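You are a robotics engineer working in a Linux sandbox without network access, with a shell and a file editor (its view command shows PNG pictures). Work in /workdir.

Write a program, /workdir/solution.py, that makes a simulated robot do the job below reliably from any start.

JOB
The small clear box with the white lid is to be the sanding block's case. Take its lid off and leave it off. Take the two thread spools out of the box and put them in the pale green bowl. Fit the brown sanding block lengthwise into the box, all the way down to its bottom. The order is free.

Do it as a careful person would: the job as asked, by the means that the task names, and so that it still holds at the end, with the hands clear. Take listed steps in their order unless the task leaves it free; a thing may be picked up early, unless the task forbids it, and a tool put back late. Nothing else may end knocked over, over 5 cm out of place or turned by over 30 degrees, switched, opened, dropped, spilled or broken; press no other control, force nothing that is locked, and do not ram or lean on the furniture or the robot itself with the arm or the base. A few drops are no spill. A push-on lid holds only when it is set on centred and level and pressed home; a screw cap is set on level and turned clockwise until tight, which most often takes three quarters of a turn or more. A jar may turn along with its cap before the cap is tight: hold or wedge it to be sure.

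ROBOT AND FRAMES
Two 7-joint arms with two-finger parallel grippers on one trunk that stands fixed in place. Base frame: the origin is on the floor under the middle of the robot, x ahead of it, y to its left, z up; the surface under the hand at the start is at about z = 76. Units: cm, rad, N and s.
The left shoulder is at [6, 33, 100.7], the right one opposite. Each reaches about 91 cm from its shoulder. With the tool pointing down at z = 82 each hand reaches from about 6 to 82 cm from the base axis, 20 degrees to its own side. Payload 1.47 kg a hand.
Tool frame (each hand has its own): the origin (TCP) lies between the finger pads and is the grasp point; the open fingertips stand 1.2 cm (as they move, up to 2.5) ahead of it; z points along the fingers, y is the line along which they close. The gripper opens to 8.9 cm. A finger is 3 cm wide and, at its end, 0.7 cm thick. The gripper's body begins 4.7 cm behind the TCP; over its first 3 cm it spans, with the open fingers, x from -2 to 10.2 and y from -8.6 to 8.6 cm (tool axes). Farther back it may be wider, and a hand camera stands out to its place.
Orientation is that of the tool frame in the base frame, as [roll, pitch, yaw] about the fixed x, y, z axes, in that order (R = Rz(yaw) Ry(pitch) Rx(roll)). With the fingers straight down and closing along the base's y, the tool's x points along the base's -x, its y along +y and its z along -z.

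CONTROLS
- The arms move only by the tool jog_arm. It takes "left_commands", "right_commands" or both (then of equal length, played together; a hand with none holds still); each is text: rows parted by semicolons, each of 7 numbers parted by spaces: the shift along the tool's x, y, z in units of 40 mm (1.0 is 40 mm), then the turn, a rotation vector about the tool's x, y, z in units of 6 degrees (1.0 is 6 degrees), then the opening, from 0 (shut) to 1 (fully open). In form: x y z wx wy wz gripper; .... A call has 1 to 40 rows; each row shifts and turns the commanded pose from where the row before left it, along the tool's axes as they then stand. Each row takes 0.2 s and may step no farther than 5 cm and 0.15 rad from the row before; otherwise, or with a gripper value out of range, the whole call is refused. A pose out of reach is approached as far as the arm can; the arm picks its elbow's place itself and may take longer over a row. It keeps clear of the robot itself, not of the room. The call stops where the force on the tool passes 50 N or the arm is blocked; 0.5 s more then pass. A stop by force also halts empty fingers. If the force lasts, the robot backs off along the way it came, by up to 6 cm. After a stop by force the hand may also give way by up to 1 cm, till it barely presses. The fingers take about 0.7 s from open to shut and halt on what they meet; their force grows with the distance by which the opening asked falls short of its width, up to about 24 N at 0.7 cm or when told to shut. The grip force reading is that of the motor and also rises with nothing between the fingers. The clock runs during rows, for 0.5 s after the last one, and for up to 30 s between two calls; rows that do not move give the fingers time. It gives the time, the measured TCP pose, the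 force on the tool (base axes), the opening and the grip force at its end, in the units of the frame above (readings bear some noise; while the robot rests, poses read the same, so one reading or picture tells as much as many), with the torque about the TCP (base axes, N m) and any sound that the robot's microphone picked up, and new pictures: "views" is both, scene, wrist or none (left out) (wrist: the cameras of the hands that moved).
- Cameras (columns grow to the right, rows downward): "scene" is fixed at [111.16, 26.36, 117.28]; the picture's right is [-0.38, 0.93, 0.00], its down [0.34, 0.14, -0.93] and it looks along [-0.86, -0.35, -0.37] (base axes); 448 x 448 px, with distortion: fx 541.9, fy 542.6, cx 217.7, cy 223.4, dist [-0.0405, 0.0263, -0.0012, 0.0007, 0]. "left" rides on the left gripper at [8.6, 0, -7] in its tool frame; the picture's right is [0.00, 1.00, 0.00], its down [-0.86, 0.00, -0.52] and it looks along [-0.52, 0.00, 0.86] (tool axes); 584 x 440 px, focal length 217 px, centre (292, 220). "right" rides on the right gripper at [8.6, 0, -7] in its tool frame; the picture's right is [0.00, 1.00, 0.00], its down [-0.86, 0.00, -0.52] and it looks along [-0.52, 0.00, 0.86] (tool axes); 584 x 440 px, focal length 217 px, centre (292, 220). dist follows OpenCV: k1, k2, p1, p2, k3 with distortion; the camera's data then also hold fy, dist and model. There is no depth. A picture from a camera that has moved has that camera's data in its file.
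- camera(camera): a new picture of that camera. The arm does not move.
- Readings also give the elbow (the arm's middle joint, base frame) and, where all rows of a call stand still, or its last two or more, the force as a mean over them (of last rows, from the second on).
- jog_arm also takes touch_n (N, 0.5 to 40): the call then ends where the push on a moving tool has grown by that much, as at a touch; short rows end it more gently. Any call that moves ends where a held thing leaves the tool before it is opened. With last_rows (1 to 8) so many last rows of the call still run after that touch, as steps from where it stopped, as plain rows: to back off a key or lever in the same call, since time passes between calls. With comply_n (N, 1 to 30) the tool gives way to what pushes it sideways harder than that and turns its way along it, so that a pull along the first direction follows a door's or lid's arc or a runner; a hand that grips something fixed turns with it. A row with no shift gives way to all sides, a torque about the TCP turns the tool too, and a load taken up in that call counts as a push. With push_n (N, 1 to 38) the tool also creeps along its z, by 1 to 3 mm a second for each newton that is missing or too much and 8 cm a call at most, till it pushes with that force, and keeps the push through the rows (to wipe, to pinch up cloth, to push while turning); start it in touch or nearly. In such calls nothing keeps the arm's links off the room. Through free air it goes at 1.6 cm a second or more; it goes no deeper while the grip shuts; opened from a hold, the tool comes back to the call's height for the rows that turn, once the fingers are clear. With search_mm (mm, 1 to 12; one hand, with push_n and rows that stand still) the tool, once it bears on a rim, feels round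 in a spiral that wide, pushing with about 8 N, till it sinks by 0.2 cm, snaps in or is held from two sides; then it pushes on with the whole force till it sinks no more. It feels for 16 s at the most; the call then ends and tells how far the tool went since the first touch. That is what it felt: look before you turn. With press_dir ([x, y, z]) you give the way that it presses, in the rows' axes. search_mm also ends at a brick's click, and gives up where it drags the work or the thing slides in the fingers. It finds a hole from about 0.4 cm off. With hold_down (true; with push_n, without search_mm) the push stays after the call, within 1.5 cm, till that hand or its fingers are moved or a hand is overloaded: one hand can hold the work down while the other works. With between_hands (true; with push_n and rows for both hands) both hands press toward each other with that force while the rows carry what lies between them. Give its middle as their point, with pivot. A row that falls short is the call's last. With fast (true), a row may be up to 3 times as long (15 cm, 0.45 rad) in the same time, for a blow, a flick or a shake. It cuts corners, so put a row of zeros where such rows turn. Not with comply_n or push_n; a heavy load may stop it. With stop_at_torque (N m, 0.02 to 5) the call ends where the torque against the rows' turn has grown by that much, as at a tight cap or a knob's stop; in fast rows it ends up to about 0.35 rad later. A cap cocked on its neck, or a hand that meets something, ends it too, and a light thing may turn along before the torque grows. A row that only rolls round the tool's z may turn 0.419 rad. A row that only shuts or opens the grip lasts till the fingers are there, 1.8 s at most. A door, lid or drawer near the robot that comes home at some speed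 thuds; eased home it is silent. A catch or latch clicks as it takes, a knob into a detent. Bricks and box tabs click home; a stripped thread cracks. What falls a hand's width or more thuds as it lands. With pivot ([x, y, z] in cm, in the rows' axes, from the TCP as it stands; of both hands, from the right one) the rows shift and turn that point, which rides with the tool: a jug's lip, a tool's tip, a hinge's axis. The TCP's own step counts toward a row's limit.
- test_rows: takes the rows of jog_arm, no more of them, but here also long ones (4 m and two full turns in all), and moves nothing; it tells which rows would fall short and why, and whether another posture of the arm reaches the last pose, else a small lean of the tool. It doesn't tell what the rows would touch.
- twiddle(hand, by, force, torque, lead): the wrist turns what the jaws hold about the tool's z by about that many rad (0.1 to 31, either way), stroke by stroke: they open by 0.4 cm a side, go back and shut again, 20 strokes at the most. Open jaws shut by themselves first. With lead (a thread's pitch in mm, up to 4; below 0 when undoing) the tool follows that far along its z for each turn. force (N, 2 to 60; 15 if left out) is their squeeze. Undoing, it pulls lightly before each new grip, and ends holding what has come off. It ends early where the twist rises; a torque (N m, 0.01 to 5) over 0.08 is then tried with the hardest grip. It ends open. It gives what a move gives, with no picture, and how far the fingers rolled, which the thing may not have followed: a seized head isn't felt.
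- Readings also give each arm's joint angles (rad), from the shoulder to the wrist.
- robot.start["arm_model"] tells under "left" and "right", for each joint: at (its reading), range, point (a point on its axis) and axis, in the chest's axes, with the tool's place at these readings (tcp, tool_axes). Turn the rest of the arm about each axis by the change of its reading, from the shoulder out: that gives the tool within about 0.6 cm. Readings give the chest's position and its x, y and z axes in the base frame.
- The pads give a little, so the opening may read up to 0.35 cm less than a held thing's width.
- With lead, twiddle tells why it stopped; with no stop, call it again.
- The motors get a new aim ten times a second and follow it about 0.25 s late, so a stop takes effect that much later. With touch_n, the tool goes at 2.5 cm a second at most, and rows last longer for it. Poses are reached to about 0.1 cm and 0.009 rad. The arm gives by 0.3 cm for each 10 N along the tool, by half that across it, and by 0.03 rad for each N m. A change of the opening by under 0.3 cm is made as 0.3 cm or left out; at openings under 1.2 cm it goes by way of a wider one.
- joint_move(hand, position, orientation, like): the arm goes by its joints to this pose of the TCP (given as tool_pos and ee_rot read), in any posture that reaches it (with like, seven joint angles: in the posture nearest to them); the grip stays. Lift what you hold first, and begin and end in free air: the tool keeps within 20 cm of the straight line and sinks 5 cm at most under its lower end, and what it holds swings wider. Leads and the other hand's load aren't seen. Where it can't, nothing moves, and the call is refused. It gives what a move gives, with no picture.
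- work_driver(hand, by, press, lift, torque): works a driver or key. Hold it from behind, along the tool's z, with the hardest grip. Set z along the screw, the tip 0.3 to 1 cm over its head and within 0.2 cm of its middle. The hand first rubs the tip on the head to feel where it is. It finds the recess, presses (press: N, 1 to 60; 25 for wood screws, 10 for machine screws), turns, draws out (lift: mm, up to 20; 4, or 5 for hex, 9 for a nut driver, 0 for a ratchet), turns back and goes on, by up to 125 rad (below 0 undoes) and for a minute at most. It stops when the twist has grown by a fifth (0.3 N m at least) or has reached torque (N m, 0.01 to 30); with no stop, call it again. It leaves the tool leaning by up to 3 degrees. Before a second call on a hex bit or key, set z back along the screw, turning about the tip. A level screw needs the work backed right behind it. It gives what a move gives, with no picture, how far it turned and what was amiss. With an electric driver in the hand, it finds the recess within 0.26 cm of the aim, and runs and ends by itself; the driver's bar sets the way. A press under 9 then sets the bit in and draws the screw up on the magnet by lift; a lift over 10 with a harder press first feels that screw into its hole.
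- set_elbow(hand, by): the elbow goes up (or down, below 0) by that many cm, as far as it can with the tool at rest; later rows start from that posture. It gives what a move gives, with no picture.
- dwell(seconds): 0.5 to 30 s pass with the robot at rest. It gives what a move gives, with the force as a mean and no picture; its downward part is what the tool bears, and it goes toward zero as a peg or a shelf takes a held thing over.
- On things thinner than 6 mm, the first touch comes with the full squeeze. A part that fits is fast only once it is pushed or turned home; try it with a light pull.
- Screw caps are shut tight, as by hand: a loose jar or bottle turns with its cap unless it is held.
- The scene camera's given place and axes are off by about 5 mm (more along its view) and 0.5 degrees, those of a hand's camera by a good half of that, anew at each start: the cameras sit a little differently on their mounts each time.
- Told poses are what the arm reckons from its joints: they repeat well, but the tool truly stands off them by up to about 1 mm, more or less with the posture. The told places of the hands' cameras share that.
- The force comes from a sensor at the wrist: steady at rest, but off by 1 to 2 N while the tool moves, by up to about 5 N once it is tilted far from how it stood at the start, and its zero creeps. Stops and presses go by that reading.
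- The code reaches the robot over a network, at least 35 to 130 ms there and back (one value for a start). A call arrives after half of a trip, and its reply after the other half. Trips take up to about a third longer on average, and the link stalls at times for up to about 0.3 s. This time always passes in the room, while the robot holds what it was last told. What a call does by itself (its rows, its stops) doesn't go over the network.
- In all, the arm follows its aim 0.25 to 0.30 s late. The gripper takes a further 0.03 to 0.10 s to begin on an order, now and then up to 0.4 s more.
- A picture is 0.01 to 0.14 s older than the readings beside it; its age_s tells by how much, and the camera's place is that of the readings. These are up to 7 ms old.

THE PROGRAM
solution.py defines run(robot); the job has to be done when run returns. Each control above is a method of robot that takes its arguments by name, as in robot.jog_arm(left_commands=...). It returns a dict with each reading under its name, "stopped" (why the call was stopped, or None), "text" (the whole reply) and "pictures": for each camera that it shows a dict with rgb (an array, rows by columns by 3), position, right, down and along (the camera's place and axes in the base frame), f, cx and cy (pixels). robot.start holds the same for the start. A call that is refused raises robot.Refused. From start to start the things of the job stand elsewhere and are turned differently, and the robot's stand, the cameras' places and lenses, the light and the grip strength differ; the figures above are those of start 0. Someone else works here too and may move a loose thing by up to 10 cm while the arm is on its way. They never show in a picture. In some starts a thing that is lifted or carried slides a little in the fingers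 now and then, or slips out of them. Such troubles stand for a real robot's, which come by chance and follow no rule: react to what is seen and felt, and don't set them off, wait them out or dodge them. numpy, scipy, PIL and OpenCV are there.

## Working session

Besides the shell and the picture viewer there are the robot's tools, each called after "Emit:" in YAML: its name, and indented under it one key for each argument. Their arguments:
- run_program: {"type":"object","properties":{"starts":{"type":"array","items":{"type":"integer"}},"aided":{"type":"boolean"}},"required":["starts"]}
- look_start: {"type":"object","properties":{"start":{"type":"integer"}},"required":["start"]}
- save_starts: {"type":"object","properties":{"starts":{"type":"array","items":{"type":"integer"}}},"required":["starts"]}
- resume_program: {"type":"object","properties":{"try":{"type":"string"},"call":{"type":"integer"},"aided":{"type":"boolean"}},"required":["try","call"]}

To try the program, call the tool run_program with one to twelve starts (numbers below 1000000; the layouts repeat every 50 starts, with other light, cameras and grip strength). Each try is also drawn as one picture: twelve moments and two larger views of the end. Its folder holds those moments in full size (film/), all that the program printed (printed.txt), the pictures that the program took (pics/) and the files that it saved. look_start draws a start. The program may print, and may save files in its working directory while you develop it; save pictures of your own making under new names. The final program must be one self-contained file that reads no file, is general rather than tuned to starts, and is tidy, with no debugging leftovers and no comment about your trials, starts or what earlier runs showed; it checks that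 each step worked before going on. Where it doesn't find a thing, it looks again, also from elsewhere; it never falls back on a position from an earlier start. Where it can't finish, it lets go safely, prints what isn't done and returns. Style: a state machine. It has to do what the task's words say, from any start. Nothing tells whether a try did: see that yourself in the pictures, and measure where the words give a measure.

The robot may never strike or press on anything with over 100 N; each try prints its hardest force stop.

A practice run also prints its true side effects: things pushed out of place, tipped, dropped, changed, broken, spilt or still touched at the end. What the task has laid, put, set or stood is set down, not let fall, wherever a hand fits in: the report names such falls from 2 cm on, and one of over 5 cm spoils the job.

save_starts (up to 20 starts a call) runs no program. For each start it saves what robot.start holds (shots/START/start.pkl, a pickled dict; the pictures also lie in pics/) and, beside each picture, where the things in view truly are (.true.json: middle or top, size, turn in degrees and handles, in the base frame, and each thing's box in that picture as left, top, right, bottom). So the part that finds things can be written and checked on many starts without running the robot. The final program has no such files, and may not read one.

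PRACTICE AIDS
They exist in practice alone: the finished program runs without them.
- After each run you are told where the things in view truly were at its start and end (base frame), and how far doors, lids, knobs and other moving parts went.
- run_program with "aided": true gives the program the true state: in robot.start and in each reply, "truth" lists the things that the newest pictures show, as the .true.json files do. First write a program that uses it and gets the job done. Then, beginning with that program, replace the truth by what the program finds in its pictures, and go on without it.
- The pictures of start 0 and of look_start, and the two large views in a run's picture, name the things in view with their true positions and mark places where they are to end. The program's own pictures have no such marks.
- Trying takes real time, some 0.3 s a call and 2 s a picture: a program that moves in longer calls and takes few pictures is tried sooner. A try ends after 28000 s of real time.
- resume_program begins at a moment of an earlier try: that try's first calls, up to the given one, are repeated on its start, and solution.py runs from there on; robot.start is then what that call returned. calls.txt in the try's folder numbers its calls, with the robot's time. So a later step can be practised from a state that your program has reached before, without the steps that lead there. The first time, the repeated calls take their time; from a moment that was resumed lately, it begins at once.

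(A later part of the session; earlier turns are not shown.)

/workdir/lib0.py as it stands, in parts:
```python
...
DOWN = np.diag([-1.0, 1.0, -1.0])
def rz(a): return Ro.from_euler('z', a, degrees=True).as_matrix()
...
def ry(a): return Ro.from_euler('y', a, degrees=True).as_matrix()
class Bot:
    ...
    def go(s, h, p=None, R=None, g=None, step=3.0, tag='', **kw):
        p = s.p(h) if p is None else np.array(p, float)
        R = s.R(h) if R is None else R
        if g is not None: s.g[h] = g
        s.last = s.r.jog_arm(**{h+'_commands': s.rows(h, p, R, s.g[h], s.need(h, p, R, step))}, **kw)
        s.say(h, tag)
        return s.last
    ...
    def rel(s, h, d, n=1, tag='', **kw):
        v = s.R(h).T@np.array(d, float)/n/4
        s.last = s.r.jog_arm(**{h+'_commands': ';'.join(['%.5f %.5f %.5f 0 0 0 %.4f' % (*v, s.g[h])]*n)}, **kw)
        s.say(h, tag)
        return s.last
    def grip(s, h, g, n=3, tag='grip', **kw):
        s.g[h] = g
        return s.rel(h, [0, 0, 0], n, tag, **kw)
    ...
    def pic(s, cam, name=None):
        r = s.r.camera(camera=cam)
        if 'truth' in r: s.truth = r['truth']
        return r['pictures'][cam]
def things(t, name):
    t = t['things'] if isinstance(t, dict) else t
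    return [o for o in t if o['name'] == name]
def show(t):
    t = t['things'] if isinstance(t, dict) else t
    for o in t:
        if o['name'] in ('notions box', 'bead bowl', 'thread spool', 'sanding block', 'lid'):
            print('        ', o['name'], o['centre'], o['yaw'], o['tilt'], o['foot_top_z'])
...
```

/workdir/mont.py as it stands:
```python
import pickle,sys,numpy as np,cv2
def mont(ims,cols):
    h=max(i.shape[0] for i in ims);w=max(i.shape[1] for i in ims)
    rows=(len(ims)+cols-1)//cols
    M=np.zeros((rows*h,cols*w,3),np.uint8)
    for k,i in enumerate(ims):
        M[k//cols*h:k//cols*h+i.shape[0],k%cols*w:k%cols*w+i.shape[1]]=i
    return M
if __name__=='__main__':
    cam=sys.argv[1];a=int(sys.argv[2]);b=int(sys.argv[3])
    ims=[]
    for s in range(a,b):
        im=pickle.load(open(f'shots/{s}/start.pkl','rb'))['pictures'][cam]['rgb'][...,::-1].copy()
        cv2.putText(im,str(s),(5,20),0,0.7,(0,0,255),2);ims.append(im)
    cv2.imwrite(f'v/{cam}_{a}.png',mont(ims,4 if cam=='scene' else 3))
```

Emit:
resume_program:
  try: "006_start17"
  call: 46
  aided: true

```text
start 17: the program ran to its end; ended at 115 s after 60 calls; force stops 0; side effects: scrap tub is still touched; picture: runs/007_start17/film.png
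truly, at the start (base frame, cm): notions box middle [58.0, -5.0, 79.0], turned 0.0 degrees; thread spool middle [55.0, -5.0, 78.5], turned -90.0 degrees; bead bowl middle [46.8, 32.1, 78.6], turned -104.0 degrees; thread spool middle [61.0, -5.0, 78.5], turned -90.0 degrees; sanding block middle [65.5, 19.8, 77.5], turned -107.0 degrees; lid middle [58.0, -5.0, 81.9], turned 0.0 degrees; spring clamp middle [69.3, 30.5, 76.5], turned -75.0 degrees; fifth clamp jaw middle [70.5, 31.1, 76.5], turned to -0.0 degrees (shut 0.0, open 34.0); spring clamp middle [71.3, 37.0, 76.5], turned -24.0 degrees; fourth clamp jaw middle [71.5, 38.3, 76.5], turned to -0.0 degrees (shut 0.0, open 34.0); spring clamp middle [70.6, 42.3, 76.5], turned 22.0 degrees; third clamp jaw middle [69.8, 43.4, 76.5], turned to -0.0 degrees (shut 0.0, open 34.0); spring clamp middle [71.2, 47.9, 76.5], turned -12.0 degrees; second clamp jaw middle [71.2, 49.3, 76.5], turned to -0.0 degrees (shut 0.0, open 34.0); glue stick middle [77.3, -24.9, 77.4], slid to 0.0 (shut 0.0, open 6.0); spring clamp middle [71.0, 52.8, 76.5], turned 10.0 degrees
truly, at the end (base frame, cm): notions box middle [58.1, -5.1, 79.0], turned 0.0 degrees; thread spool middle [55.1, -5.1, 78.5], turned -90.0 degrees; bead bowl middle [46.8, 32.1, 78.6], turned -104.0 degrees; thread spool middle [61.1, -5.1, 78.5], turned -90.0 degrees; sanding block middle [65.5, 19.8, 77.5], turned -107.0 degrees; lid middle [58.1, -24.1, 77.8], turned 0.0 degrees; glue stick middle [77.3, -24.9, 77.4], slid to 0.0 (shut 0.0, open 6.0); glue gun middle [88.6, -28.2, 77.4], turned 6.0 degrees; glue gun switch middle [82.4, -32.7, 78.9], slid to -0.0 (shut 0.0, open 0.6); clear ruler middle [92.3, -14.7, 76.3], turned -85.0 degrees
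truly, parts that move: fifth clamp jaw turns from 0 (shut) to 34 (open) degrees: -0 at the start, -0 to -0 on the way, -0 at the end; fourth clamp jaw turns from 0 (shut) to 34 (open) degrees: -0 at the start, -0 to -0 on the way, -0 at the end; third clamp jaw turns from 0 (shut) to 34 (open) degrees: -0 at the start, -0 to -0 on the way, -0 at the end; second clamp jaw turns from 0 (shut) to 34 (open) degrees: -0 at the start, -0 to -0 on the way, -0 at the end; glue stick slides from 0 (shut) to 60 (open) mm: 0 at the start, 0 to 0 on the way, 0 at the end; glue gun switch slides from 0 (shut) to 6 (open) mm: -0 at the start, -0 to -0 on the way, -0 at the end
 ] gap 0.0 18.2 {'stopped': 'stopped in row 6 (right hand): the force on the tool changed by as much as was asked; the '}
  91.3 r            [57.94 -3.02 81.  ] F [-0.1  0.1  0. ] T [-0.02 -0.02  0.  ] gap 0.0 18.4 
  92.7 r            [58.13 -3.05 88.  ] F [0.  0.4 0.1] T [-0.07 -0.01 -0.01] gap 0.0 18.0 
  93.8 r            [58.08 -6.99 87.97] F [-0.4  0.1  0. ] T [-0.01 -0.06  0.  ] gap 0.0 18.2 
  95.8 r            [58.05 -6.98 80.96] F [-0.2  0.1  0.4] T [-0.01 -0.05  0.  ] gap 0.0 18.1 
  97.8 r wall-      [58.04 -7.47 80.94] F [ 0.   1.2 -0.1] T [-0.04 -0.02 -0.01] gap 0.0 17.4 {'stopped': 'stopped in row 8 (right hand): the force on the tool changed by as much as was asked; the '}
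  98.7 r            [58.13 -6.98 81.12] F [-0.5  0.1  0.1] T [-0.01 -0.09  0.  ] gap 0.0 18.0 
  99.8 r            [57.94 -7.05 87.83] F [-0.4  0.3 -0.1] T [-0.05 -0.06 -0.01] gap 0.0 18.1 
 100.8 r            [58.11 -4.98 88.06] F [-0.1  0.  -0.2] T [ 0.   -0.03  0.  ] gap 0.0 18.2 
 101.8 r            [58.11 -2.96 88.02] F [-0.2 -0.1  0.3] T [ 0.   -0.08 -0.01] gap 0.0 18.6 
 104.2 r            [58.19 -3.02 79.94] F [-3.1 -3.1 10.4] T [ 0.21 -0.13  0.04] gap 0.0 18.6 
 105.4 r wall+      [58.18 -3.   79.94] F [-1.2 -0.8  1.1] T [ 0.02 -0.1   0.01] gap 0.0 18.5 {'stopped': 'stopped in row 3 (right hand): the force on the tool changed by as much as was asked; the '}
 106.2 r            [58.26 -2.99 79.92] F [-3.2 -3.   9.7] T [ 0.22 -0.15  0.05] gap 0.0 18.1 
 107.6 r            [57.86 -2.99 87.4 ] F [-0.2  0.1  0.7] T [-0.02 -0.05 -0.01] gap 0.0 18.2 
 108.6 r            [58.13 -7.05 87.98] F [-0.2  0.   0.1] T [ 0.   -0.05  0.  ] gap 0.0 17.9 
 111.0 r            [58.06 -6.76 79.63] F [-0.9  1.7  4.4] T [-0.14 -0.1  -0.01] gap 0.0 18.2 
 112.5 r wall-      [58.07 -6.78 79.54] F [0.  0.9 1.4] T [-0.07 -0.06  0.01] gap 0.0 18.2 {'stopped': 'stopped in row 5 (right hand): the force on the tool changed by as much as was asked; the '}
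 113.3 r            [58.09 -6.78 79.54] F [-0.3  2.3  5.7] T [-0.22 -0.07  0.01] gap 0.0 18.4 
 114.5 r            [57.99 -7.27 87.48] F [-0.4 -0.1 -0.4] T [ 0.01 -0.06 -0.01] gap 0.0 18.0 
         notions box [58.2, -5.1, 79.0] 0.0 0 [76.0, 82.1]
         thread spool [55.1, -5.1, 78.5] -90.0 0 [76.4, 80.7]
         bead bowl [46.8, 32.1, 78.6] -104.0 0 [76.0, 81.1]
         thread spool [61.1, -5.1, 78.5] -90.0 0 [76.4, 80.7]
         sanding block [65.5, 19.8, 77.5] -107.0 0 [76.0, 79.0]
         lid [58.1, -24.1, 77.8] 0.0 0 [77.0, 78.7]
```

```bash
cd /workdir; D=$(ls -d runs/* | tail -1); grep -E 'wall|down|noti' $D/printed.txt | cut -c1-150; cat > pm.py <<'E'
import cv2,glob,sys
from mont import mont
d=sorted(glob.glob('runs/'+sys.argv[1]+'*'))[-1]
f=sorted(x for x in glob.glob(d+'/pics/*.png'))
if len(sys.argv)>2: f=[x for x in f if any(k in x.split('/')[-1] for k in sys.argv[2:])]
ims=[]
for x in f[:12]:
    im=cv2.imread(x);cv2.putText(im,x.split('/')[-1],(5,15),0,0.5,(0,0,255),1);ims.append(im)
print(len(f));cv2.imwrite('v/a.png',mont(ims,3 if len(ims)>4 else 2))
E
ls $D/pics; python3 pm.py 007 left right
```

```text
  42.3 r down       [ 55.57 -28.98  80.83] F [ 0.1 -0.1  0.6] T [ 0.01 -0.09  0.  ] gap 1.19 22.8 {'stopped': 'stopped in row 7 (right hand): the forc
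          [('noti', [58.1, -5.0, 79.0], 0.0, 0), ('lid', [58.1, -24.1, 77.8], 0.0, 0)]
  58.8 r wall+      [58.05 -1.71 83.99] F [ 0.  -0.7  0.2] T [-0.02 -0.03 -0.02] gap 0.0 18.1 {'stopped': 'stopped in row 16 (right hand): the force o
  66.9 r wall-      [58.1  -8.23 84.01] F [-0.1  0.9 -0.1] T [ 0.02 -0.03 -0.02] gap 0.0 18.5 {'stopped': 'stopped in row 16 (right hand): the force o
  75.8 r wall+      [58.07 -2.56 82.53] F [-0.2 -0.6  0.1] T [ 0.01 -0.04  0.  ] gap 0.0 18.2 {'stopped': 'stopped in row 7 (right hand): the force on
  82.8 r wall-      [58.05 -7.57 82.55] F [-0.4  1.1  0.1] T [-0.03 -0.05 -0.01] gap 0.0 18.3 {'stopped': 'stopped in row 9 (right hand): the force on
  90.5 r wall+      [58.11 -2.72 81.03] F [-0.2 -0.7  0.1] T [ 0.01 -0.05  0.  ] gap 0.0 18.2 {'stopped': 'stopped in row 6 (right hand): the force on
  97.8 r wall-      [58.04 -7.47 80.94] F [ 0.   1.2 -0.1] T [-0.04 -0.02 -0.01] gap 0.0 17.4 {'stopped': 'stopped in row 8 (right hand): the force on
 105.4 r wall+      [58.18 -3.   79.94] F [-1.2 -0.8  1.1] T [ 0.02 -0.1   0.01] gap 0.0 18.5 {'stopped': 'stopped in row 3 (right hand): the force on
 112.5 r wall-      [58.07 -6.78 79.54] F [0.  0.9 1.4] T [-0.07 -0.06  0.01] gap 0.0 18.2 {'stopped': 'stopped in row 5 (right hand): the force on th
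         notions box [58.2, -5.1, 79.0] 0.0 0 [76.0, 82.1]
053_scene.json
053_scene.png
054_left.json
054_left.png
060_scene.json
060_scene.png
063_right.json
063_right.png
064_left.json
064_left.png
067_right.json
067_right.png
069_right.json
069_right.png
125_right.json
125_right.png
6
```

View /workdir/v/a.png

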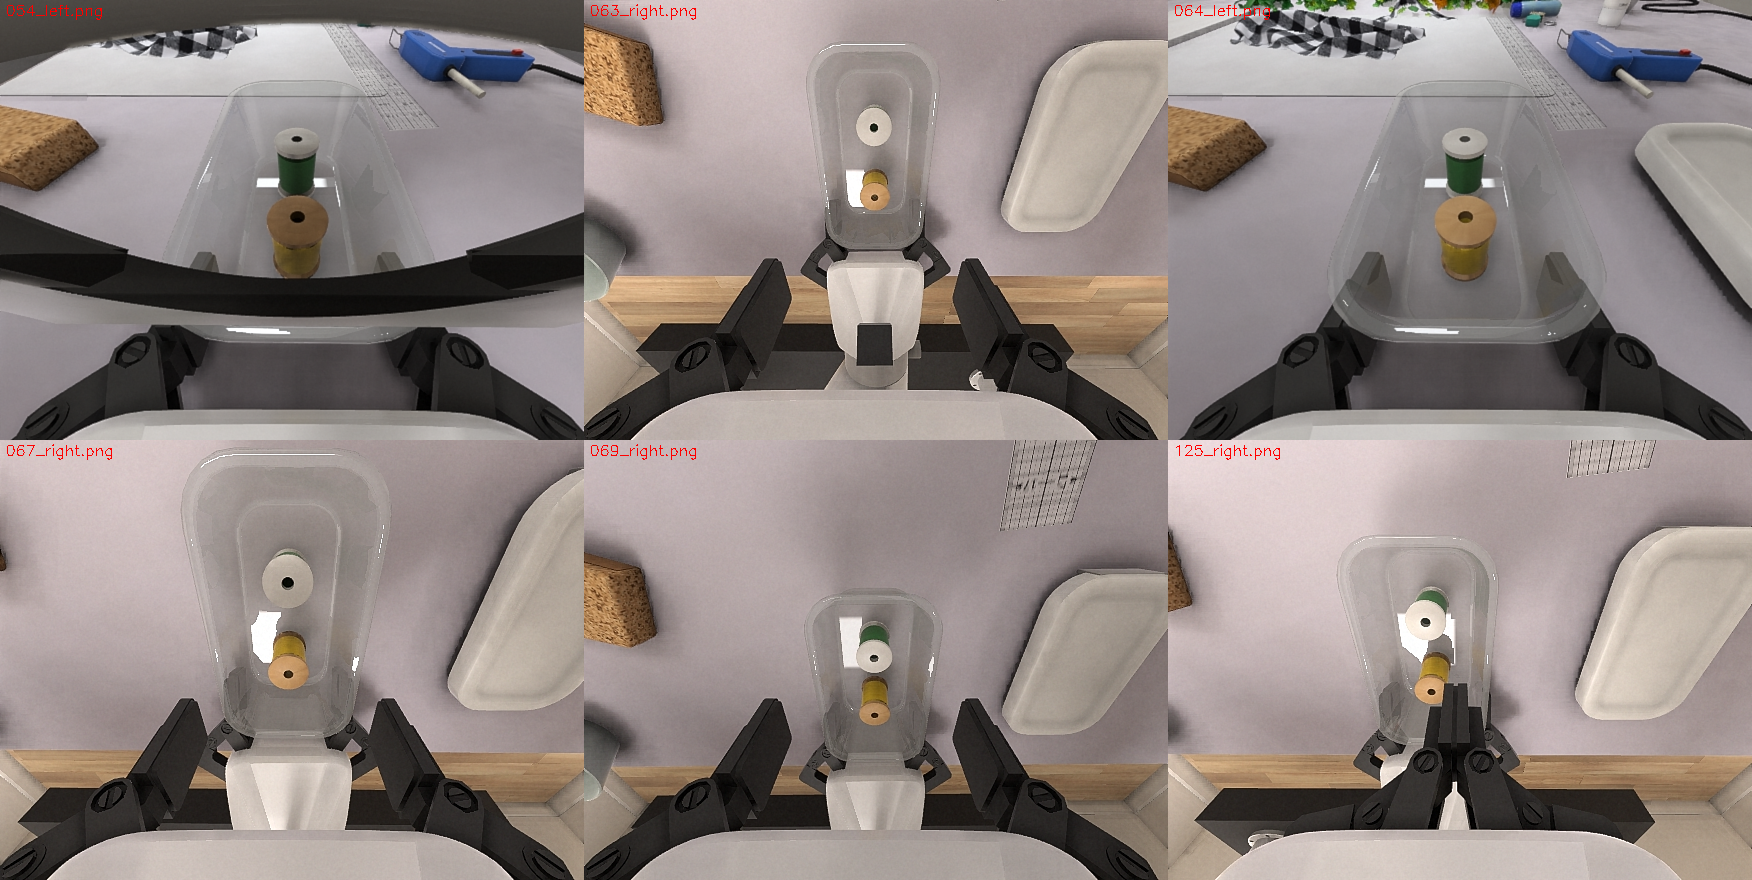

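```bash
cd /workdir; sed -n 46,60p runs/007_start17/calls.txt; cat > e5.py <<'E'
def get(b, name, i=0):
    b.pic('scene'); return things(b.truth, name)[i]
def run(robot):
    b = Bot(robot); h = 'right'; l = 'left'
    b.g = {h: 1, l: 0}
    x, y = 58.05, -5.0
    FL = rz(180)@DOWN
    b.go(h, [40, -40, 100], FL)
    b.grip(l, 1)
    b.rel(l, [-8, 0, 0], 6)
    b.go(l, [45, y, 92], FL, 0.46)
    for k, dx in enumerate((-3, 3)):
        b.go(l, [x+dx, y, 87], FL, 0.46); b.pic(l)
        b.go(l, [x+dx, y, 81], FL, step=.5, touch_n=4, tag='down')
        b.grip(l, 0)
        b.go(l, [x+dx, y, 88.5], FL, step=1.5); b.pic(l)
        bx = 46.8+(-1.55, 1.55)[k]
        b.go(l, [bx, 32.1, 88.5], FL); b.pic(l)
        b.go(l, [bx, 32.1, 83], FL, step=1)
        b.go(l, [bx, 32.1, 80], FL, step=.15, touch_n=2.5, tag='set')
        b.grip(l, .42)
        b.go(l, [bx, 32.1, 88.5], FL, step=1); b.pic(l); show(b.truth)
    yaw = -107+180
    a = rz(yaw)[:, 0]
    c = np.array([65.5, 19.8, 0])+a*3.9
    R = rz(yaw)@ry(8)@FL
    tip = c+[0, 0, 78.0]
    p = tip-2.06*R[:, 2]
    b.go(l, p+[0, 0, 8], R, 0.9); b.pic(l)
    b.go(l, p, R, step=.5, touch_n=4)
    b.grip(l, 0); b.pic(l)
    b.go(l, p+[0, 0, 9], R, step=1.5); b.pic(l); show(b.truth)
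    R = ry(-5)@FL
    b.go(l, [x-6, y, 91], R); b.pic(l); show(b.truth)
    bx = things(b.truth, 'notions box')[0]['centre']
    b.go(l, [bx[0]+3.5, bx[1], 90], R); b.pic(l)
    b.go(l, [bx[0]+3.5, bx[1], 85], R, step=.5, touch_n=3); b.pic(l); show(b.truth)
    b.go(l, [bx[0]+3.5, bx[1], 80], R, step=.15, touch_n=3); b.pic(l); show(b.truth)
    b.grip(l, 6.4/8.88); b.pic(l); show(b.truth)
    b.grip(l, 0.5); b.pic(l); show(b.truth)
    b.go(l, [bx[0]+3.5, bx[1], 86], R, step=1)
    b.go(l, [bx[0], bx[1], 84], FL, 0.2, step=1)
    b.go(l, [bx[0], bx[1], 80], FL, step=.15, touch_n=6, tag='press'); b.pic(l); show(b.truth)
    b.go(l, [bx[0]-5, bx[1], 92], FL, step=1); b.pic(l)
E
cat lib0.py e5.py > solution.py
```

```text
46 36.0 s camera
47 36.1 s camera
48 38.7 s jog_arm
49 40.3 s jog_arm
50 42.3 s jog_arm
51 43.7 s jog_arm
52 43.8 s camera
53 45.6 s jog_arm
54 47.8 s jog_arm
55 47.8 s camera
56 47.9 s camera
57 49.1 s jog_arm
58 49.2 s camera
59 50.4 s jog_arm
60 50.5 s camera
```

Emit:
resume_program:
  try: "007_start17"
  call: 54
  aided: true

```text
start 17: the program ran to its end; ended at 148 s after 55 calls; force stops 0; side effects: none; picture: runs/008_start17/film.png
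truly, at the start (base frame, cm): notions box middle [58.0, -5.0, 79.0], turned 0.0 degrees; thread spool middle [55.0, -5.0, 78.5], turned -90.0 degrees; bead bowl middle [46.8, 32.1, 78.6], turned -104.0 degrees; thread spool middle [61.0, -5.0, 78.5], turned -90.0 degrees; sanding block middle [65.5, 19.8, 77.5], turned -107.0 degrees; lid middle [58.0, -5.0, 81.9], turned 0.0 degrees; spring clamp middle [69.3, 30.5, 76.5], turned -75.0 degrees; fifth clamp jaw middle [70.5, 31.1, 76.5], turned to -0.0 degrees (shut 0.0, open 34.0); spring clamp middle [71.3, 37.0, 76.5], turned -24.0 degrees; fourth clamp jaw middle [71.5, 38.3, 76.5], turned to -0.0 degrees (shut 0.0, open 34.0); spring clamp middle [70.6, 42.3, 76.5], turned 22.0 degrees; third clamp jaw middle [69.8, 43.4, 76.5], turned to -0.0 degrees (shut 0.0, open 34.0); spring clamp middle [71.2, 47.9, 76.5], turned -12.0 degrees; second clamp jaw middle [71.2, 49.3, 76.5], turned to -0.0 degrees (shut 0.0, open 34.0); glue stick middle [77.3, -24.9, 77.4], slid to 0.0 (shut 0.0, open 6.0); spring clamp middle [71.0, 52.8, 76.5], turned 10.0 degrees
truly, at the end (base frame, cm): notions box middle [57.5, -4.9, 79.0], turned 0.0 degrees; thread spool middle [52.9, 19.7, 77.4], turned 66.0 degrees; bead bowl middle [46.7, 32.1, 78.6], turned -104.0 degrees; thread spool middle [48.2, 32.1, 78.5], turned -90.0 degrees; sanding block middle [63.4, 23.9, 77.5], turned -104.0 degrees; lid middle [58.3, -21.4, 77.8], turned 1.0 degrees; spring clamp middle [69.3, 30.5, 76.5], turned -75.0 degrees; fifth clamp jaw middle [70.5, 31.1, 76.5], turned to -0.0 degrees (shut 0.0, open 34.0); clear ruler middle [92.3, -14.7, 76.3], turned -85.0 degrees
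truly, parts that move: fifth clamp jaw turns from 0 (shut) to 34 (open) degrees: -0 at the start, -0 to -0 on the way, -0 at the end; fourth clamp jaw turns from 0 (shut) to 34 (open) degrees: -0 at the start, -0 to -0 on the way, -0 at the end; third clamp jaw turns from 0 (shut) to 34 (open) degrees: -0 at the start, -0 to -0 on the way, -0 at the end; second clamp jaw turns from 0 (shut) to 34 (open) degrees: -0 at the start, -0 to -0 on the way, -0 at the end; glue stick slides from 0 (shut) to 60 (open) mm: 0 at the start, 0 to 0 on the way, 0 at the end; glue gun switch slides from 0 (shut) to 6 (open) mm: -0 at the start, -0 to -0 on the way, -0 at the end
 ] F [0.2 0.1 0.1] T [-0.02  0.03  0.  ] gap 0.0 18.3 
         notions box [58.1, -5.0, 79.0] 0.0 0 [76.0, 82.1]
         thread spool [52.9, 19.7, 77.4] 66.0 90 [75.7, 79.1]
         bead bowl [46.7, 32.1, 78.6] -104.0 0 [76.0, 81.1]
         thread spool [48.2, 32.1, 78.5] -90.0 0 [76.4, 80.7]
         sanding block [63.4, 23.9, 77.5] -104.0 0 [76.0, 79.0]
         lid [58.3, -21.4, 77.8] 1.0 0 [77.0, 78.7]
 127.7 l            [61.65 -5.04 79.92] F [0.  0.2 0. ] T [-0.01  0.    0.  ] gap 0.0 19.0 
         notions box [58.1, -5.0, 79.0] 0.0 0 [76.0, 82.1]
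         thread spool [52.9, 19.7, 77.4] 66.0 90 [75.7, 79.1]
         bead bowl [46.7, 32.1, 78.6] -104.0 0 [76.0, 81.1]
         thread spool [48.2, 32.1, 78.5] -90.0 0 [76.4, 80.7]
         sanding block [63.4, 23.9, 77.5] -104.0 0 [76.0, 79.0]
         lid [58.3, -21.4, 77.8] 1.0 0 [77.0, 78.7]
 133.8 l grip       [61.73 -5.11 80.28] F [0.6 0.2 4. ] T [-0.07  0.17  0.01] gap 4.49 0.1 
         notions box [58.2, -5.1, 79.0] 0.0 0 [76.0, 82.1]
         thread spool [52.9, 19.7, 77.4] 66.0 90 [75.7, 79.1]
         bead bowl [46.7, 32.1, 78.6] -104.0 0 [76.0, 81.1]
         thread spool [48.2, 32.1, 78.5] -90.0 0 [76.4, 80.7]
         sanding block [63.4, 23.9, 77.5] -104.0 0 [76.0, 79.0]
         lid [58.3, -21.4, 77.8] 1.0 0 [77.0, 78.7]
 135.0 l grip       [61.73 -5.11 80.28] F [0.6 0.1 3.9] T [-0.05  0.17  0.  ] gap 4.49 0.1 
         notions box [58.2, -5.1, 79.0] 0.0 0 [76.0, 82.1]
         thread spool [52.9, 19.7, 77.4] 66.0 90 [75.7, 79.1]
         bead bowl [46.7, 32.1, 78.6] -104.0 0 [76.0, 81.1]
         thread spool [48.2, 32.1, 78.5] -90.0 0 [76.4, 80.7]
         sanding block [63.4, 23.9, 77.5] -104.0 0 [76.0, 79.0]
         lid [58.3, -21.4, 77.8] 1.0 0 [77.0, 78.7]
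 136.9 l            [61.48 -4.94 85.6 ] F [ 0.6  0.3 -1.1] T [-0.03  0.07 -0.01] gap 4.49 0.0 
 138.5 l            [58.13 -5.01 84.13] F [0.3 0.2 0.2] T [-0.02  0.03  0.  ] gap 1.75 0.0 
 144.7 l press      [58.13 -5.   79.81] F [0.1 0.1 0.3] T [-0.01  0.01  0.  ] gap 1.75 0.1 
         notions box [57.5, -4.9, 79.0] 0.0 0 [76.0, 82.1]
         thread spool [52.9, 19.7, 77.4] 66.0 90 [75.7, 79.1]
         bead bowl [46.7, 32.1, 78.6] -104.0 0 [76.0, 81.1]
         thread spool [48.2, 32.1, 78.5] -90.0 0 [76.4, 80.7]
         sanding block [63.4, 23.9, 77.5] -104.0 0 [76.0, 79.0]
         lid [58.3, -21.4, 77.8] 1.0 0 [77.0, 78.7]
 148.2 l            [53.13 -4.94 92.07] F [ 0.   0.1 -0.6] T [-0.01  0.01  0.  ] gap 1.75 0.0
```

```bash
cd /workdir; D=$(ls -d runs/* | tail -1); head -62 $D/printed.txt | grep -v ' lid ' | cut -c1-170;  python3 - <<'E'
import cv2,glob
from mont import mont
f=sorted(glob.glob('runs/008*/pics/*left.png'))
print(len(f))
cv2.imwrite('v/a.png',mont([cv2.imread(f[i]) for i in (1,6,7,8,10,11,12,14,18)],3))
E
```

```text
  52.1 r            [ 39.99 -40.06  99.93] F [-0.3  0.  -0.1] T [-0.01 -0.04  0.  ] gap 8.88 0.0 
  53.5 l grip       [52.05 -4.99 78.5 ] F [ 1.   0.4 -0.1] T [-0.02  0.04 -0.03] gap 8.88 0.1 
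  55.3 l            [44.09 -4.95 78.57] F [0.6 0.2 0.1] T [-0.01  0.04 -0.01] gap 8.88 0.0 
  58.0 l            [44.9  -5.08 92.01] F [-0.4  0.1 -0.7] T [ 0.   -0.06  0.  ] gap 4.09 0.0 
  59.6 l            [55.05 -4.89 86.9 ] F [ 0.  -0.8 -0.2] T [0.12 0.   0.  ] gap 4.09 0.0 
  62.7 l down       [55.09 -5.07 81.07] F [ 0.1  0.1 -0.2] T [-0.01  0.03  0.  ] gap 4.09 0.0 
  64.3 l grip       [55.1  -5.07 81.11] F [0.  0.1 0.9] T [0.01 0.   0.01] gap 2.77 22.5 
  65.9 l            [54.99 -5.02 88.41] F [-0.2  0.2 -0.4] T [-0.03 -0.01  0.  ] gap 2.71 22.6 
  68.3 l            [48.3  20.86 88.51] F [-0.2 -0.4  0.5] T [ 0.07 -0.04 -0.01] gap 0.0 14.8 {'stopped': 'stopped in row 10 (left hand): the held thing left the tool; th
  71.5 l            [45.2  32.08 83.01] F [-0.3  0.  -0.1] T [ 0.01 -0.05  0.  ] gap 0.0 15.4 
  76.3 l set        [45.25 32.05 80.07] F [-0.2  0.2 -0.1] T [-0.03 -0.02  0.  ] gap 0.0 15.2 
  78.0 l grip       [45.26 32.05 80.09] F [0.5 0.2 0.3] T [-0.01 -0.02  0.  ] gap 3.7 0.1 
  80.3 l            [45.19 32.11 88.47] F [-0.1  0.1 -0.5] T [-0.01 -0.01 -0.01] gap 3.7 0.0 
         notions box [58.1, -5.0, 79.0] 0.0 0 [76.0, 82.1]
         thread spool [52.9, 19.7, 77.4] 66.0 90 [75.7, 79.1]
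         bead bowl [46.7, 32.1, 78.6] -104.0 0 [76.0, 81.1]
         thread spool [61.0, -5.0, 78.5] -90.0 0 [76.4, 80.7]
         sanding block [65.5, 19.8, 77.5] -107.0 0 [76.0, 79.0]
  84.0 l            [60.97 -4.99 87.01] F [-0.4  0.  -0.6] T [ 0.   -0.05  0.  ] gap 4.09 0.1 
  87.2 l down       [61.22 -4.97 81.09] F [ 0.1 -0.1  0.1] T [0.02 0.02 0.  ] gap 4.09 0.0 
  88.6 l grip       [61.23 -4.95 81.08] F [-0.2 -0.3 -0.2] T [ 0.05 -0.03  0.  ] gap 2.77 23.3 
  90.2 l            [60.94 -5.08 88.44] F [-0.1 -0.1 -0.5] T [ 0.03  0.   -0.01] gap 2.77 22.9 
  93.7 l            [48.3  32.22 88.66] F [0.1 0.3 0.1] T [-0.03  0.02  0.  ] gap 2.77 22.8 
  95.6 l            [48.4  32.08 83.01] F [-0.1  0.2 -0.2] T [-0.01 -0.01  0.  ] gap 2.77 23.3 
  99.2 l set        [48.41 32.06 81.09] F [ 0.  -0.1  0.3] T [ 0.02 -0.02  0.  ] gap 2.77 22.3 {'stopped': 'stopped in row 16 (left hand): the force on the tool changed b
 100.7 l grip       [48.42 32.06 81.09] F [0.2 0.  0. ] T [0.   0.04 0.  ] gap 3.73 0.1 
 102.9 l            [48.32 32.13 88.56] F [ 0.  -0.2 -0.8] T [ 0.04 -0.01 -0.01] gap 3.73 0.0 
         notions box [58.1, -5.0, 79.0] 0.0 0 [76.0, 82.1]
         thread spool [52.9, 19.7, 77.4] 66.0 90 [75.7, 79.1]
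         bead bowl [46.7, 32.1, 78.6] -104.0 0 [76.0, 81.1]
         thread spool [48.2, 32.1, 78.5] -90.0 0 [76.4, 80.7]
         sanding block [65.5, 19.8, 77.5] -107.0 0 [76.0, 79.0]
 105.5 l            [66.7  23.84 88.06] F [ 0.7  0.1 -0.1] T [-0.01  0.1  -0.01] gap 7.95 0.1 
 109.6 l            [66.74 23.71 80.76] F [ 0.  -0.3  1.2] T [0.04 0.08 0.01] gap 7.95 0.3 {'stopped': 'stopped in row 17 (left hand): the force on the tool changed by as
 111.4 l grip       [67.06 23.69 81.59] F [ 2.2 -0.1  8.9] T [ 0.07  0.03 -0.02] gap 0.0 18.6 
 113.1 l            [66.48 23.92 88.17] F [-0.1  0.  -0.6] T [-0.01  0.    0.  ] gap 0.0 18.2 
         notions box [58.1, -5.0, 79.0] 0.0 0 [76.0, 82.1]
         thread spool [52.9, 19.7, 77.4] 66.0 90 [75.7, 79.1]
         bead bowl [46.7, 32.1, 78.6] -104.0 0 [76.0, 81.1]
         thread spool [48.2, 32.1, 78.5] -90.0 0 [76.4, 80.7]
         sanding block [63.4, 23.9, 77.5] -104.0 0 [76.0, 79.0]
 116.1 l            [52.11 -5.13 90.95] F [ 0.2 -0.2 -0.4] T [ 0.02  0.03 -0.01] gap 0.0 19.2 
         notions box [58.1, -5.0, 79.0] 0.0 0 [76.0, 82.1]
         thread spool [52.9, 19.7, 77.4] 66.0 90 [75.7, 79.1]
         bead bowl [46.7, 32.1, 78.6] -104.0 0 [76.0, 81.1]
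         thread spool [48.2, 32.1, 78.5] -90.0 0 [76.4, 80.7]
         sanding block [63.4, 23.9, 77.5] -104.0 0 [76.0, 79.0]
 117.6 l            [61.66 -4.92 90.05] F [-0.4 -0.2  0.4] T [ 0.02 -0.04  0.01] gap 0.0 18.9 
 120.4 l            [61.54 -5.06 84.9 ] F [0.2 0.1 0.1] T [-0.02  0.03  0.  ] gap 0.0 18.3 
         notions box [58.1, -5.0, 79.0] 0.0 0 [76.0, 82.1]
         thread spool [52.9, 19.7, 77.4] 66.0 90 [75.7, 79.1]
         bead bowl [46.7, 32.1, 78.6] -104.0 0 [76.0, 81.1]
         thread spool [48.2, 32.1, 78.5] -90.0 0 [76.4, 80.7]
         sanding block [63.4, 23.9, 77.5] -104.0 0 [76.0, 79.0]
 127.7 l            [61.65 -5.04 79.92] F [0.  0.2 0. ] T [-0.01  0.    0.  ] gap 0.0 19.0 
         notions box [58.1, -5.0, 79.0] 0.0 0 [76.0, 82.1]
         thread spool [52.9, 19.7, 77.4] 66.0 90 [75.7, 79.1]
19
```

View /workdir/v/a.png

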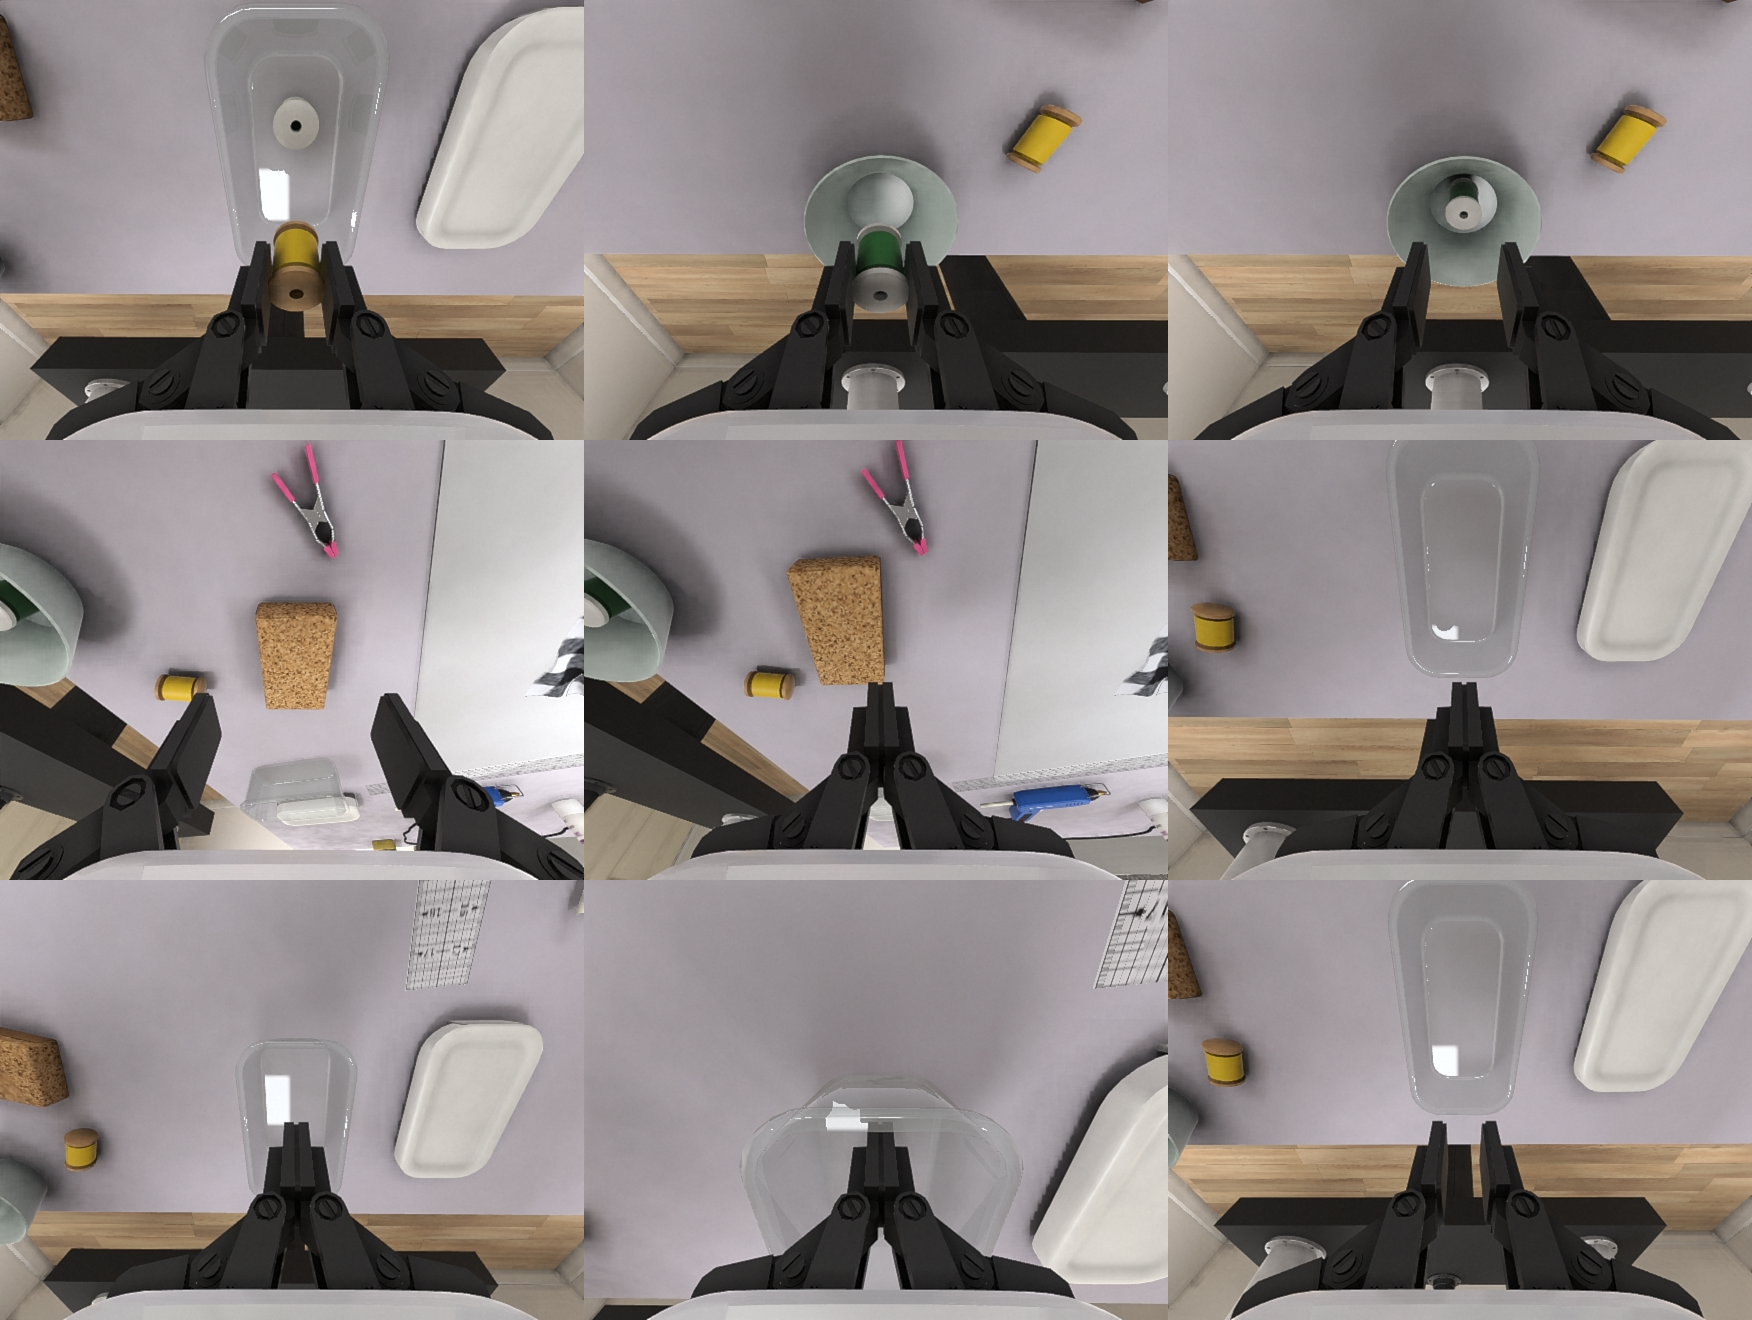

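```bash
cd /workdir; grep ' lid ' runs/008_start17/printed.txt | head -4; grep -n -E ' (113.1|102.9) s' runs/008_start17/calls.txt; cat > e6.py <<'E'
def sh(b):
    b.pic('left')
    print('         ', [(o['name'][:4], o['centre'], o['yaw'], o['tilt'], o['foot_top_z']) for o in b.truth if o['name'] in ('notions box', 'sanding block')])
def run(robot):
    b = Bot(robot); h = 'right'; l = 'left'
    b.g = {h: 1, l: 0}
    x, y = 58.05, -5.0
    FL = rz(180)@DOWN
    b.pic(l); o = things(b.truth, 'sanding block')[0]
    yaw = o['yaw']+180
    a = rz(yaw)[:, 0]
    c = np.array([*o['centre'][:2], 0])+a*3.9
    R = rz(yaw)@ry(8)@FL
    tip = c+[0, 0, 78.0]
    p = tip-2.06*R[:, 2]
    b.go(l, p+[0, 0, 4], R, 0.9); sh(b)
    b.go(l, p, R, step=.5, touch_n=4);b.go(l, p, R)
    b.grip(l, 0); sh(b)
    b.go(l, p+[0, 0, 9], R, step=1.5); sh(b)
    R = ry(-5)@FL
    b.go(l, [x-6, y, 91], R); sh(b)
    bx = things(b.truth, 'notions box')[0]['centre']
    b.go(l, [bx[0]+3.5, bx[1], 90], R); b.go(l, [bx[0]+3.5, bx[1], 90], R); sh(b)
    b.go(l, [bx[0]+3.5, bx[1], 85], R, step=.5, touch_n=3); sh(b)
    b.go(l, [bx[0]+3.5, bx[1], 80], R, step=.15, touch_n=3); sh(b)
    b.grip(l, 6.4/8.88); sh(b)
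    b.grip(l, 0.5); sh(b)
    b.go(l, [bx[0]+3.5, bx[1], 86], R, step=1)
    b.go(l, [bx[0], bx[1], 85], FL, 0.2, step=1, touch_n=4)
    b.go(l, [bx[0], bx[1], 80], FL, step=.15, touch_n=6, tag='press'); sh(b)
    b.go(l, [bx[0]-5, bx[1], 92], FL, step=1); sh(b)
E
cat lib0.py e6.py > solution.py
```

```text
         lid [58.3, -21.4, 77.8] 1.0 0 [77.0, 78.7]
         lid [58.3, -21.4, 77.8] 1.0 0 [77.0, 78.7]
         lid [58.3, -21.4, 77.8] 1.0 0 [77.0, 78.7]
         lid [58.3, -21.4, 77.8] 1.0 0 [77.0, 78.7]
83:83 102.9 s jog_arm
84:84 102.9 s camera
90:90 113.1 s jog_arm
91:91 113.1 s camera
```

Emit:
resume_program:
  try: "008_start17"
  call: 90
  aided: true

```text
start 17: the program ran to its end; ended at 157 s after 28 calls; force stops 0; side effects: none; picture: runs/009_start17/film.png
truly, at the start (base frame, cm): notions box middle [58.0, -5.0, 79.0], turned 0.0 degrees; thread spool middle [55.0, -5.0, 78.5], turned -90.0 degrees; bead bowl middle [46.8, 32.1, 78.6], turned -104.0 degrees; thread spool middle [61.0, -5.0, 78.5], turned -90.0 degrees; sanding block middle [65.5, 19.8, 77.5], turned -107.0 degrees; lid middle [58.0, -5.0, 81.9], turned 0.0 degrees; spring clamp middle [69.3, 30.5, 76.5], turned -75.0 degrees; fifth clamp jaw middle [70.5, 31.1, 76.5], turned to -0.0 degrees (shut 0.0, open 34.0); spring clamp middle [71.3, 37.0, 76.5], turned -24.0 degrees; fourth clamp jaw middle [71.5, 38.3, 76.5], turned to -0.0 degrees (shut 0.0, open 34.0); spring clamp middle [70.6, 42.3, 76.5], turned 22.0 degrees; third clamp jaw middle [69.8, 43.4, 76.5], turned to -0.0 degrees (shut 0.0, open 34.0); spring clamp middle [71.2, 47.9, 76.5], turned -12.0 degrees; second clamp jaw middle [71.2, 49.3, 76.5], turned to -0.0 degrees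 (shut 0.0, open 34.0); glue stick middle [77.3, -24.9, 77.4], slid to 0.0 (shut 0.0, open 6.0); spring clamp middle [71.0, 52.8, 76.5], turned 10.0 degrees
truly, at the end (base frame, cm): notions box middle [58.2, -5.0, 79.0], turned 0.0 degrees; thread spool middle [42.2, 43.4, 78.1], turned -101.0 degrees; bead bowl middle [46.8, 32.1, 78.6], turned -105.0 degrees; thread spool middle [61.3, -5.1, 78.5], turned -90.0 degrees; sanding block middle [63.8, 24.2, 77.5], turned -107.0 degrees; lid middle [58.3, -21.4, 77.8], turned 1.0 degrees; spring clamp middle [69.3, 30.5, 76.5], turned -75.0 degrees; fifth clamp jaw middle [70.5, 31.1, 76.5], turned to -0.0 degrees (shut 0.0, open 34.0); clear ruler middle [92.3, -14.7, 76.3], turned -85.0 degrees
truly, parts that move: fifth clamp jaw turns from 0 (shut) to 34 (open) degrees: -0 at the start, -0 to -0 on the way, -0 at the end; fourth clamp jaw turns from 0 (shut) to 34 (open) degrees: -0 at the start, -0 to -0 on the way, -0 at the end; third clamp jaw turns from 0 (shut) to 34 (open) degrees: -0 at the start, -0 to -0 on the way, -0 at the end; second clamp jaw turns from 0 (shut) to 34 (open) degrees: -0 at the start, -0 to -0 on the way, -0 at the end; glue stick slides from 0 (shut) to 60 (open) mm: 0 at the start, 0 to 0 on the way, 0 at the end; glue gun switch slides from 0 (shut) to 6 (open) mm: -0 at the start, -0 to -0 on the way, -0 at the end

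 125.7 l grip       [66.88 23.76 80.62] F [-0.4 -0.6  7.8] T [ 0.08 -0.04  0.01] gap 2.08 17.4 
          [('noti', [58.1, -5.0, 79.0], 0.0, 0, [76.0, 82.1]), ('sand', [64.4, 24.0, 77.5], -107.0, 0, [76.0, 79.0])]
 127.5 l            [66.62 23.88 88.48] F [-0.2  0.2 -0.1] T [-0.02 -0.03  0.  ] gap 0.0 19.3 
          [('noti', [58.1, -5.0, 79.0], 0.0, 0, [76.0, 82.1]), ('sand', [63.8, 24.2, 77.5], -107.0, 0, [76.0, 79.0])]
 130.4 l            [52.18 -5.   90.85] F [ 0.3 -0.1 -0.5] T [0.02 0.04 0.  ] gap 0.0 18.8 
          [('noti', [58.1, -5.0, 79.0], 0.0, 0, [76.0, 82.1]), ('sand', [63.8, 24.2, 77.5], -107.0, 0, [76.0, 79.0])]
 131.9 l            [61.49 -5.02 89.98] F [0.2 0.  0.1] T [0.   0.03 0.  ] gap 0.0 18.8 
 132.7 l            [61.58 -4.99 90.02] F [0.4 0.5 0.3] T [-0.07  0.06  0.  ] gap 0.0 18.6 
          [('noti', [58.1, -5.0, 79.0], 0.0, 0, [76.0, 82.1]), ('sand', [63.8, 24.2, 77.5], -107.0, 0, [76.0, 79.0])]
 135.6 l            [61.59 -4.97 85.02] F [-0.1  0.   0. ] T [ 0.01 -0.02  0.  ] gap 0.0 19.1 
          [('noti', [58.1, -5.0, 79.0], 0.0, 0, [76.0, 82.1]), ('sand', [63.8, 24.2, 77.5], -107.0, 0, [76.0, 79.0])]
 139.2 l            [61.68 -4.96 83.26] F [0.5 0.  0.7] T [ 0.    0.08 -0.01] gap 0.0 18.8 {'stopped': 'stopped in row 15 (left hand): the force on the tool changed by as much as was asked; the '}
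          [('noti', [58.1, -5.0, 79.0], 0.0, 0, [76.0, 82.1]), ('sand', [63.8, 24.2, 77.5], -107.0, 0, [76.0, 79.0])]
 141.1 l grip       [61.68 -5.01 83.22] F [ 0.   0.  -1.1] T [ 0.02 -0.02  0.01] gap 6.4 0.0 
          [('noti', [58.1, -5.0, 79.4], 0.0, 0, [76.4, 82.5]), ('sand', [63.8, 24.2, 77.5], -107.0, 0, [76.0, 79.0])]
 142.8 l grip       [61.7  -4.93 83.25] F [ 0.1 -0.2 -0.2] T [0.04 0.03 0.01] gap 4.46 0.0 
          [('noti', [58.2, -5.0, 79.0], 0.0, 0, [76.0, 82.1]), ('sand', [63.8, 24.2, 77.5], -107.0, 0, [76.0, 79.0])]
 144.0 l            [61.55 -5.02 86.06] F [ 0.1  0.2 -0.3] T [-0.03  0.01 -0.01] gap 4.46 0.0 
 146.1 l            [58.12 -4.97 84.98] F [-0.1  0.2 -0.4] T [-0.02 -0.01  0.  ] gap 1.75 0.1 
 153.5 l press      [58.11 -5.07 79.83] F [0.1 0.3 0. ] T [-0.04  0.01 -0.01] gap 1.75 0.0 
          [('noti', [58.2, -5.0, 79.0], 0.0, 0, [76.0, 82.1]), ('sand', [63.8, 24.2, 77.5], -107.0, 0, [76.0, 79.0])]
 157.0 l            [53.13 -4.84 92.06] F [ 0.   0.6 -0.2] T [-0.07 -0.01 -0.01] gap 1.75 0.1 
          [('noti', [58.2, -5.0, 79.0], 0.0, 0, [76.0, 82.1]), ('sand', [63.8, 24.2, 77.5], -107.0, 0, [76.0, 79.0])]
```

```bash
cd /workdir; D=$(ls -d runs/* | tail -1); head -12 $D/printed.txt | cut -c1-170;  python3 pm.py 009 left
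```

```text
 116.3 l            [66.78 23.86 84.1 ] F [ 0.6 -0.2  0. ] T [ 0.05  0.07 -0.02] gap 7.95 0.1 
          [('noti', [58.1, -5.0, 79.0], 0.0, 0, [76.0, 82.1]), ('sand', [61.6, 24.8, 77.5], -107.0, 0, [76.0, 79.0])]
 118.9 l            [66.78 23.75 80.78] F [-0.2 -0.1  1.1] T [ 0.06 -0.02  0.  ] gap 7.95 0.2 {'stopped': 'stopped in row 9 (left hand): the force on the tool changed by 
 119.7 l            [66.77 23.78 80.65] F [-1.7  0.8  8.9] T [ 0.23  0.35 -0.03] gap 8.12 4.2 
 125.7 l grip       [66.88 23.76 80.62] F [-0.4 -0.6  7.8] T [ 0.08 -0.04  0.01] gap 2.08 17.4 
          [('noti', [58.1, -5.0, 79.0], 0.0, 0, [76.0, 82.1]), ('sand', [64.4, 24.0, 77.5], -107.0, 0, [76.0, 79.0])]
 127.5 l            [66.62 23.88 88.48] F [-0.2  0.2 -0.1] T [-0.02 -0.03  0.  ] gap 0.0 19.3 
          [('noti', [58.1, -5.0, 79.0], 0.0, 0, [76.0, 82.1]), ('sand', [63.8, 24.2, 77.5], -107.0, 0, [76.0, 79.0])]
 130.4 l            [52.18 -5.   90.85] F [ 0.3 -0.1 -0.5] T [0.02 0.04 0.  ] gap 0.0 18.8 
          [('noti', [58.1, -5.0, 79.0], 0.0, 0, [76.0, 82.1]), ('sand', [63.8, 24.2, 77.5], -107.0, 0, [76.0, 79.0])]
 131.9 l            [61.49 -5.02 89.98] F [0.2 0.  0.1] T [0.   0.03 0.  ] gap 0.0 18.8 
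 132.7 l            [61.58 -4.99 90.02] F [0.4 0.5 0.3] T [-0.07  0.06  0.  ] gap 0.0 18.6 
12
```

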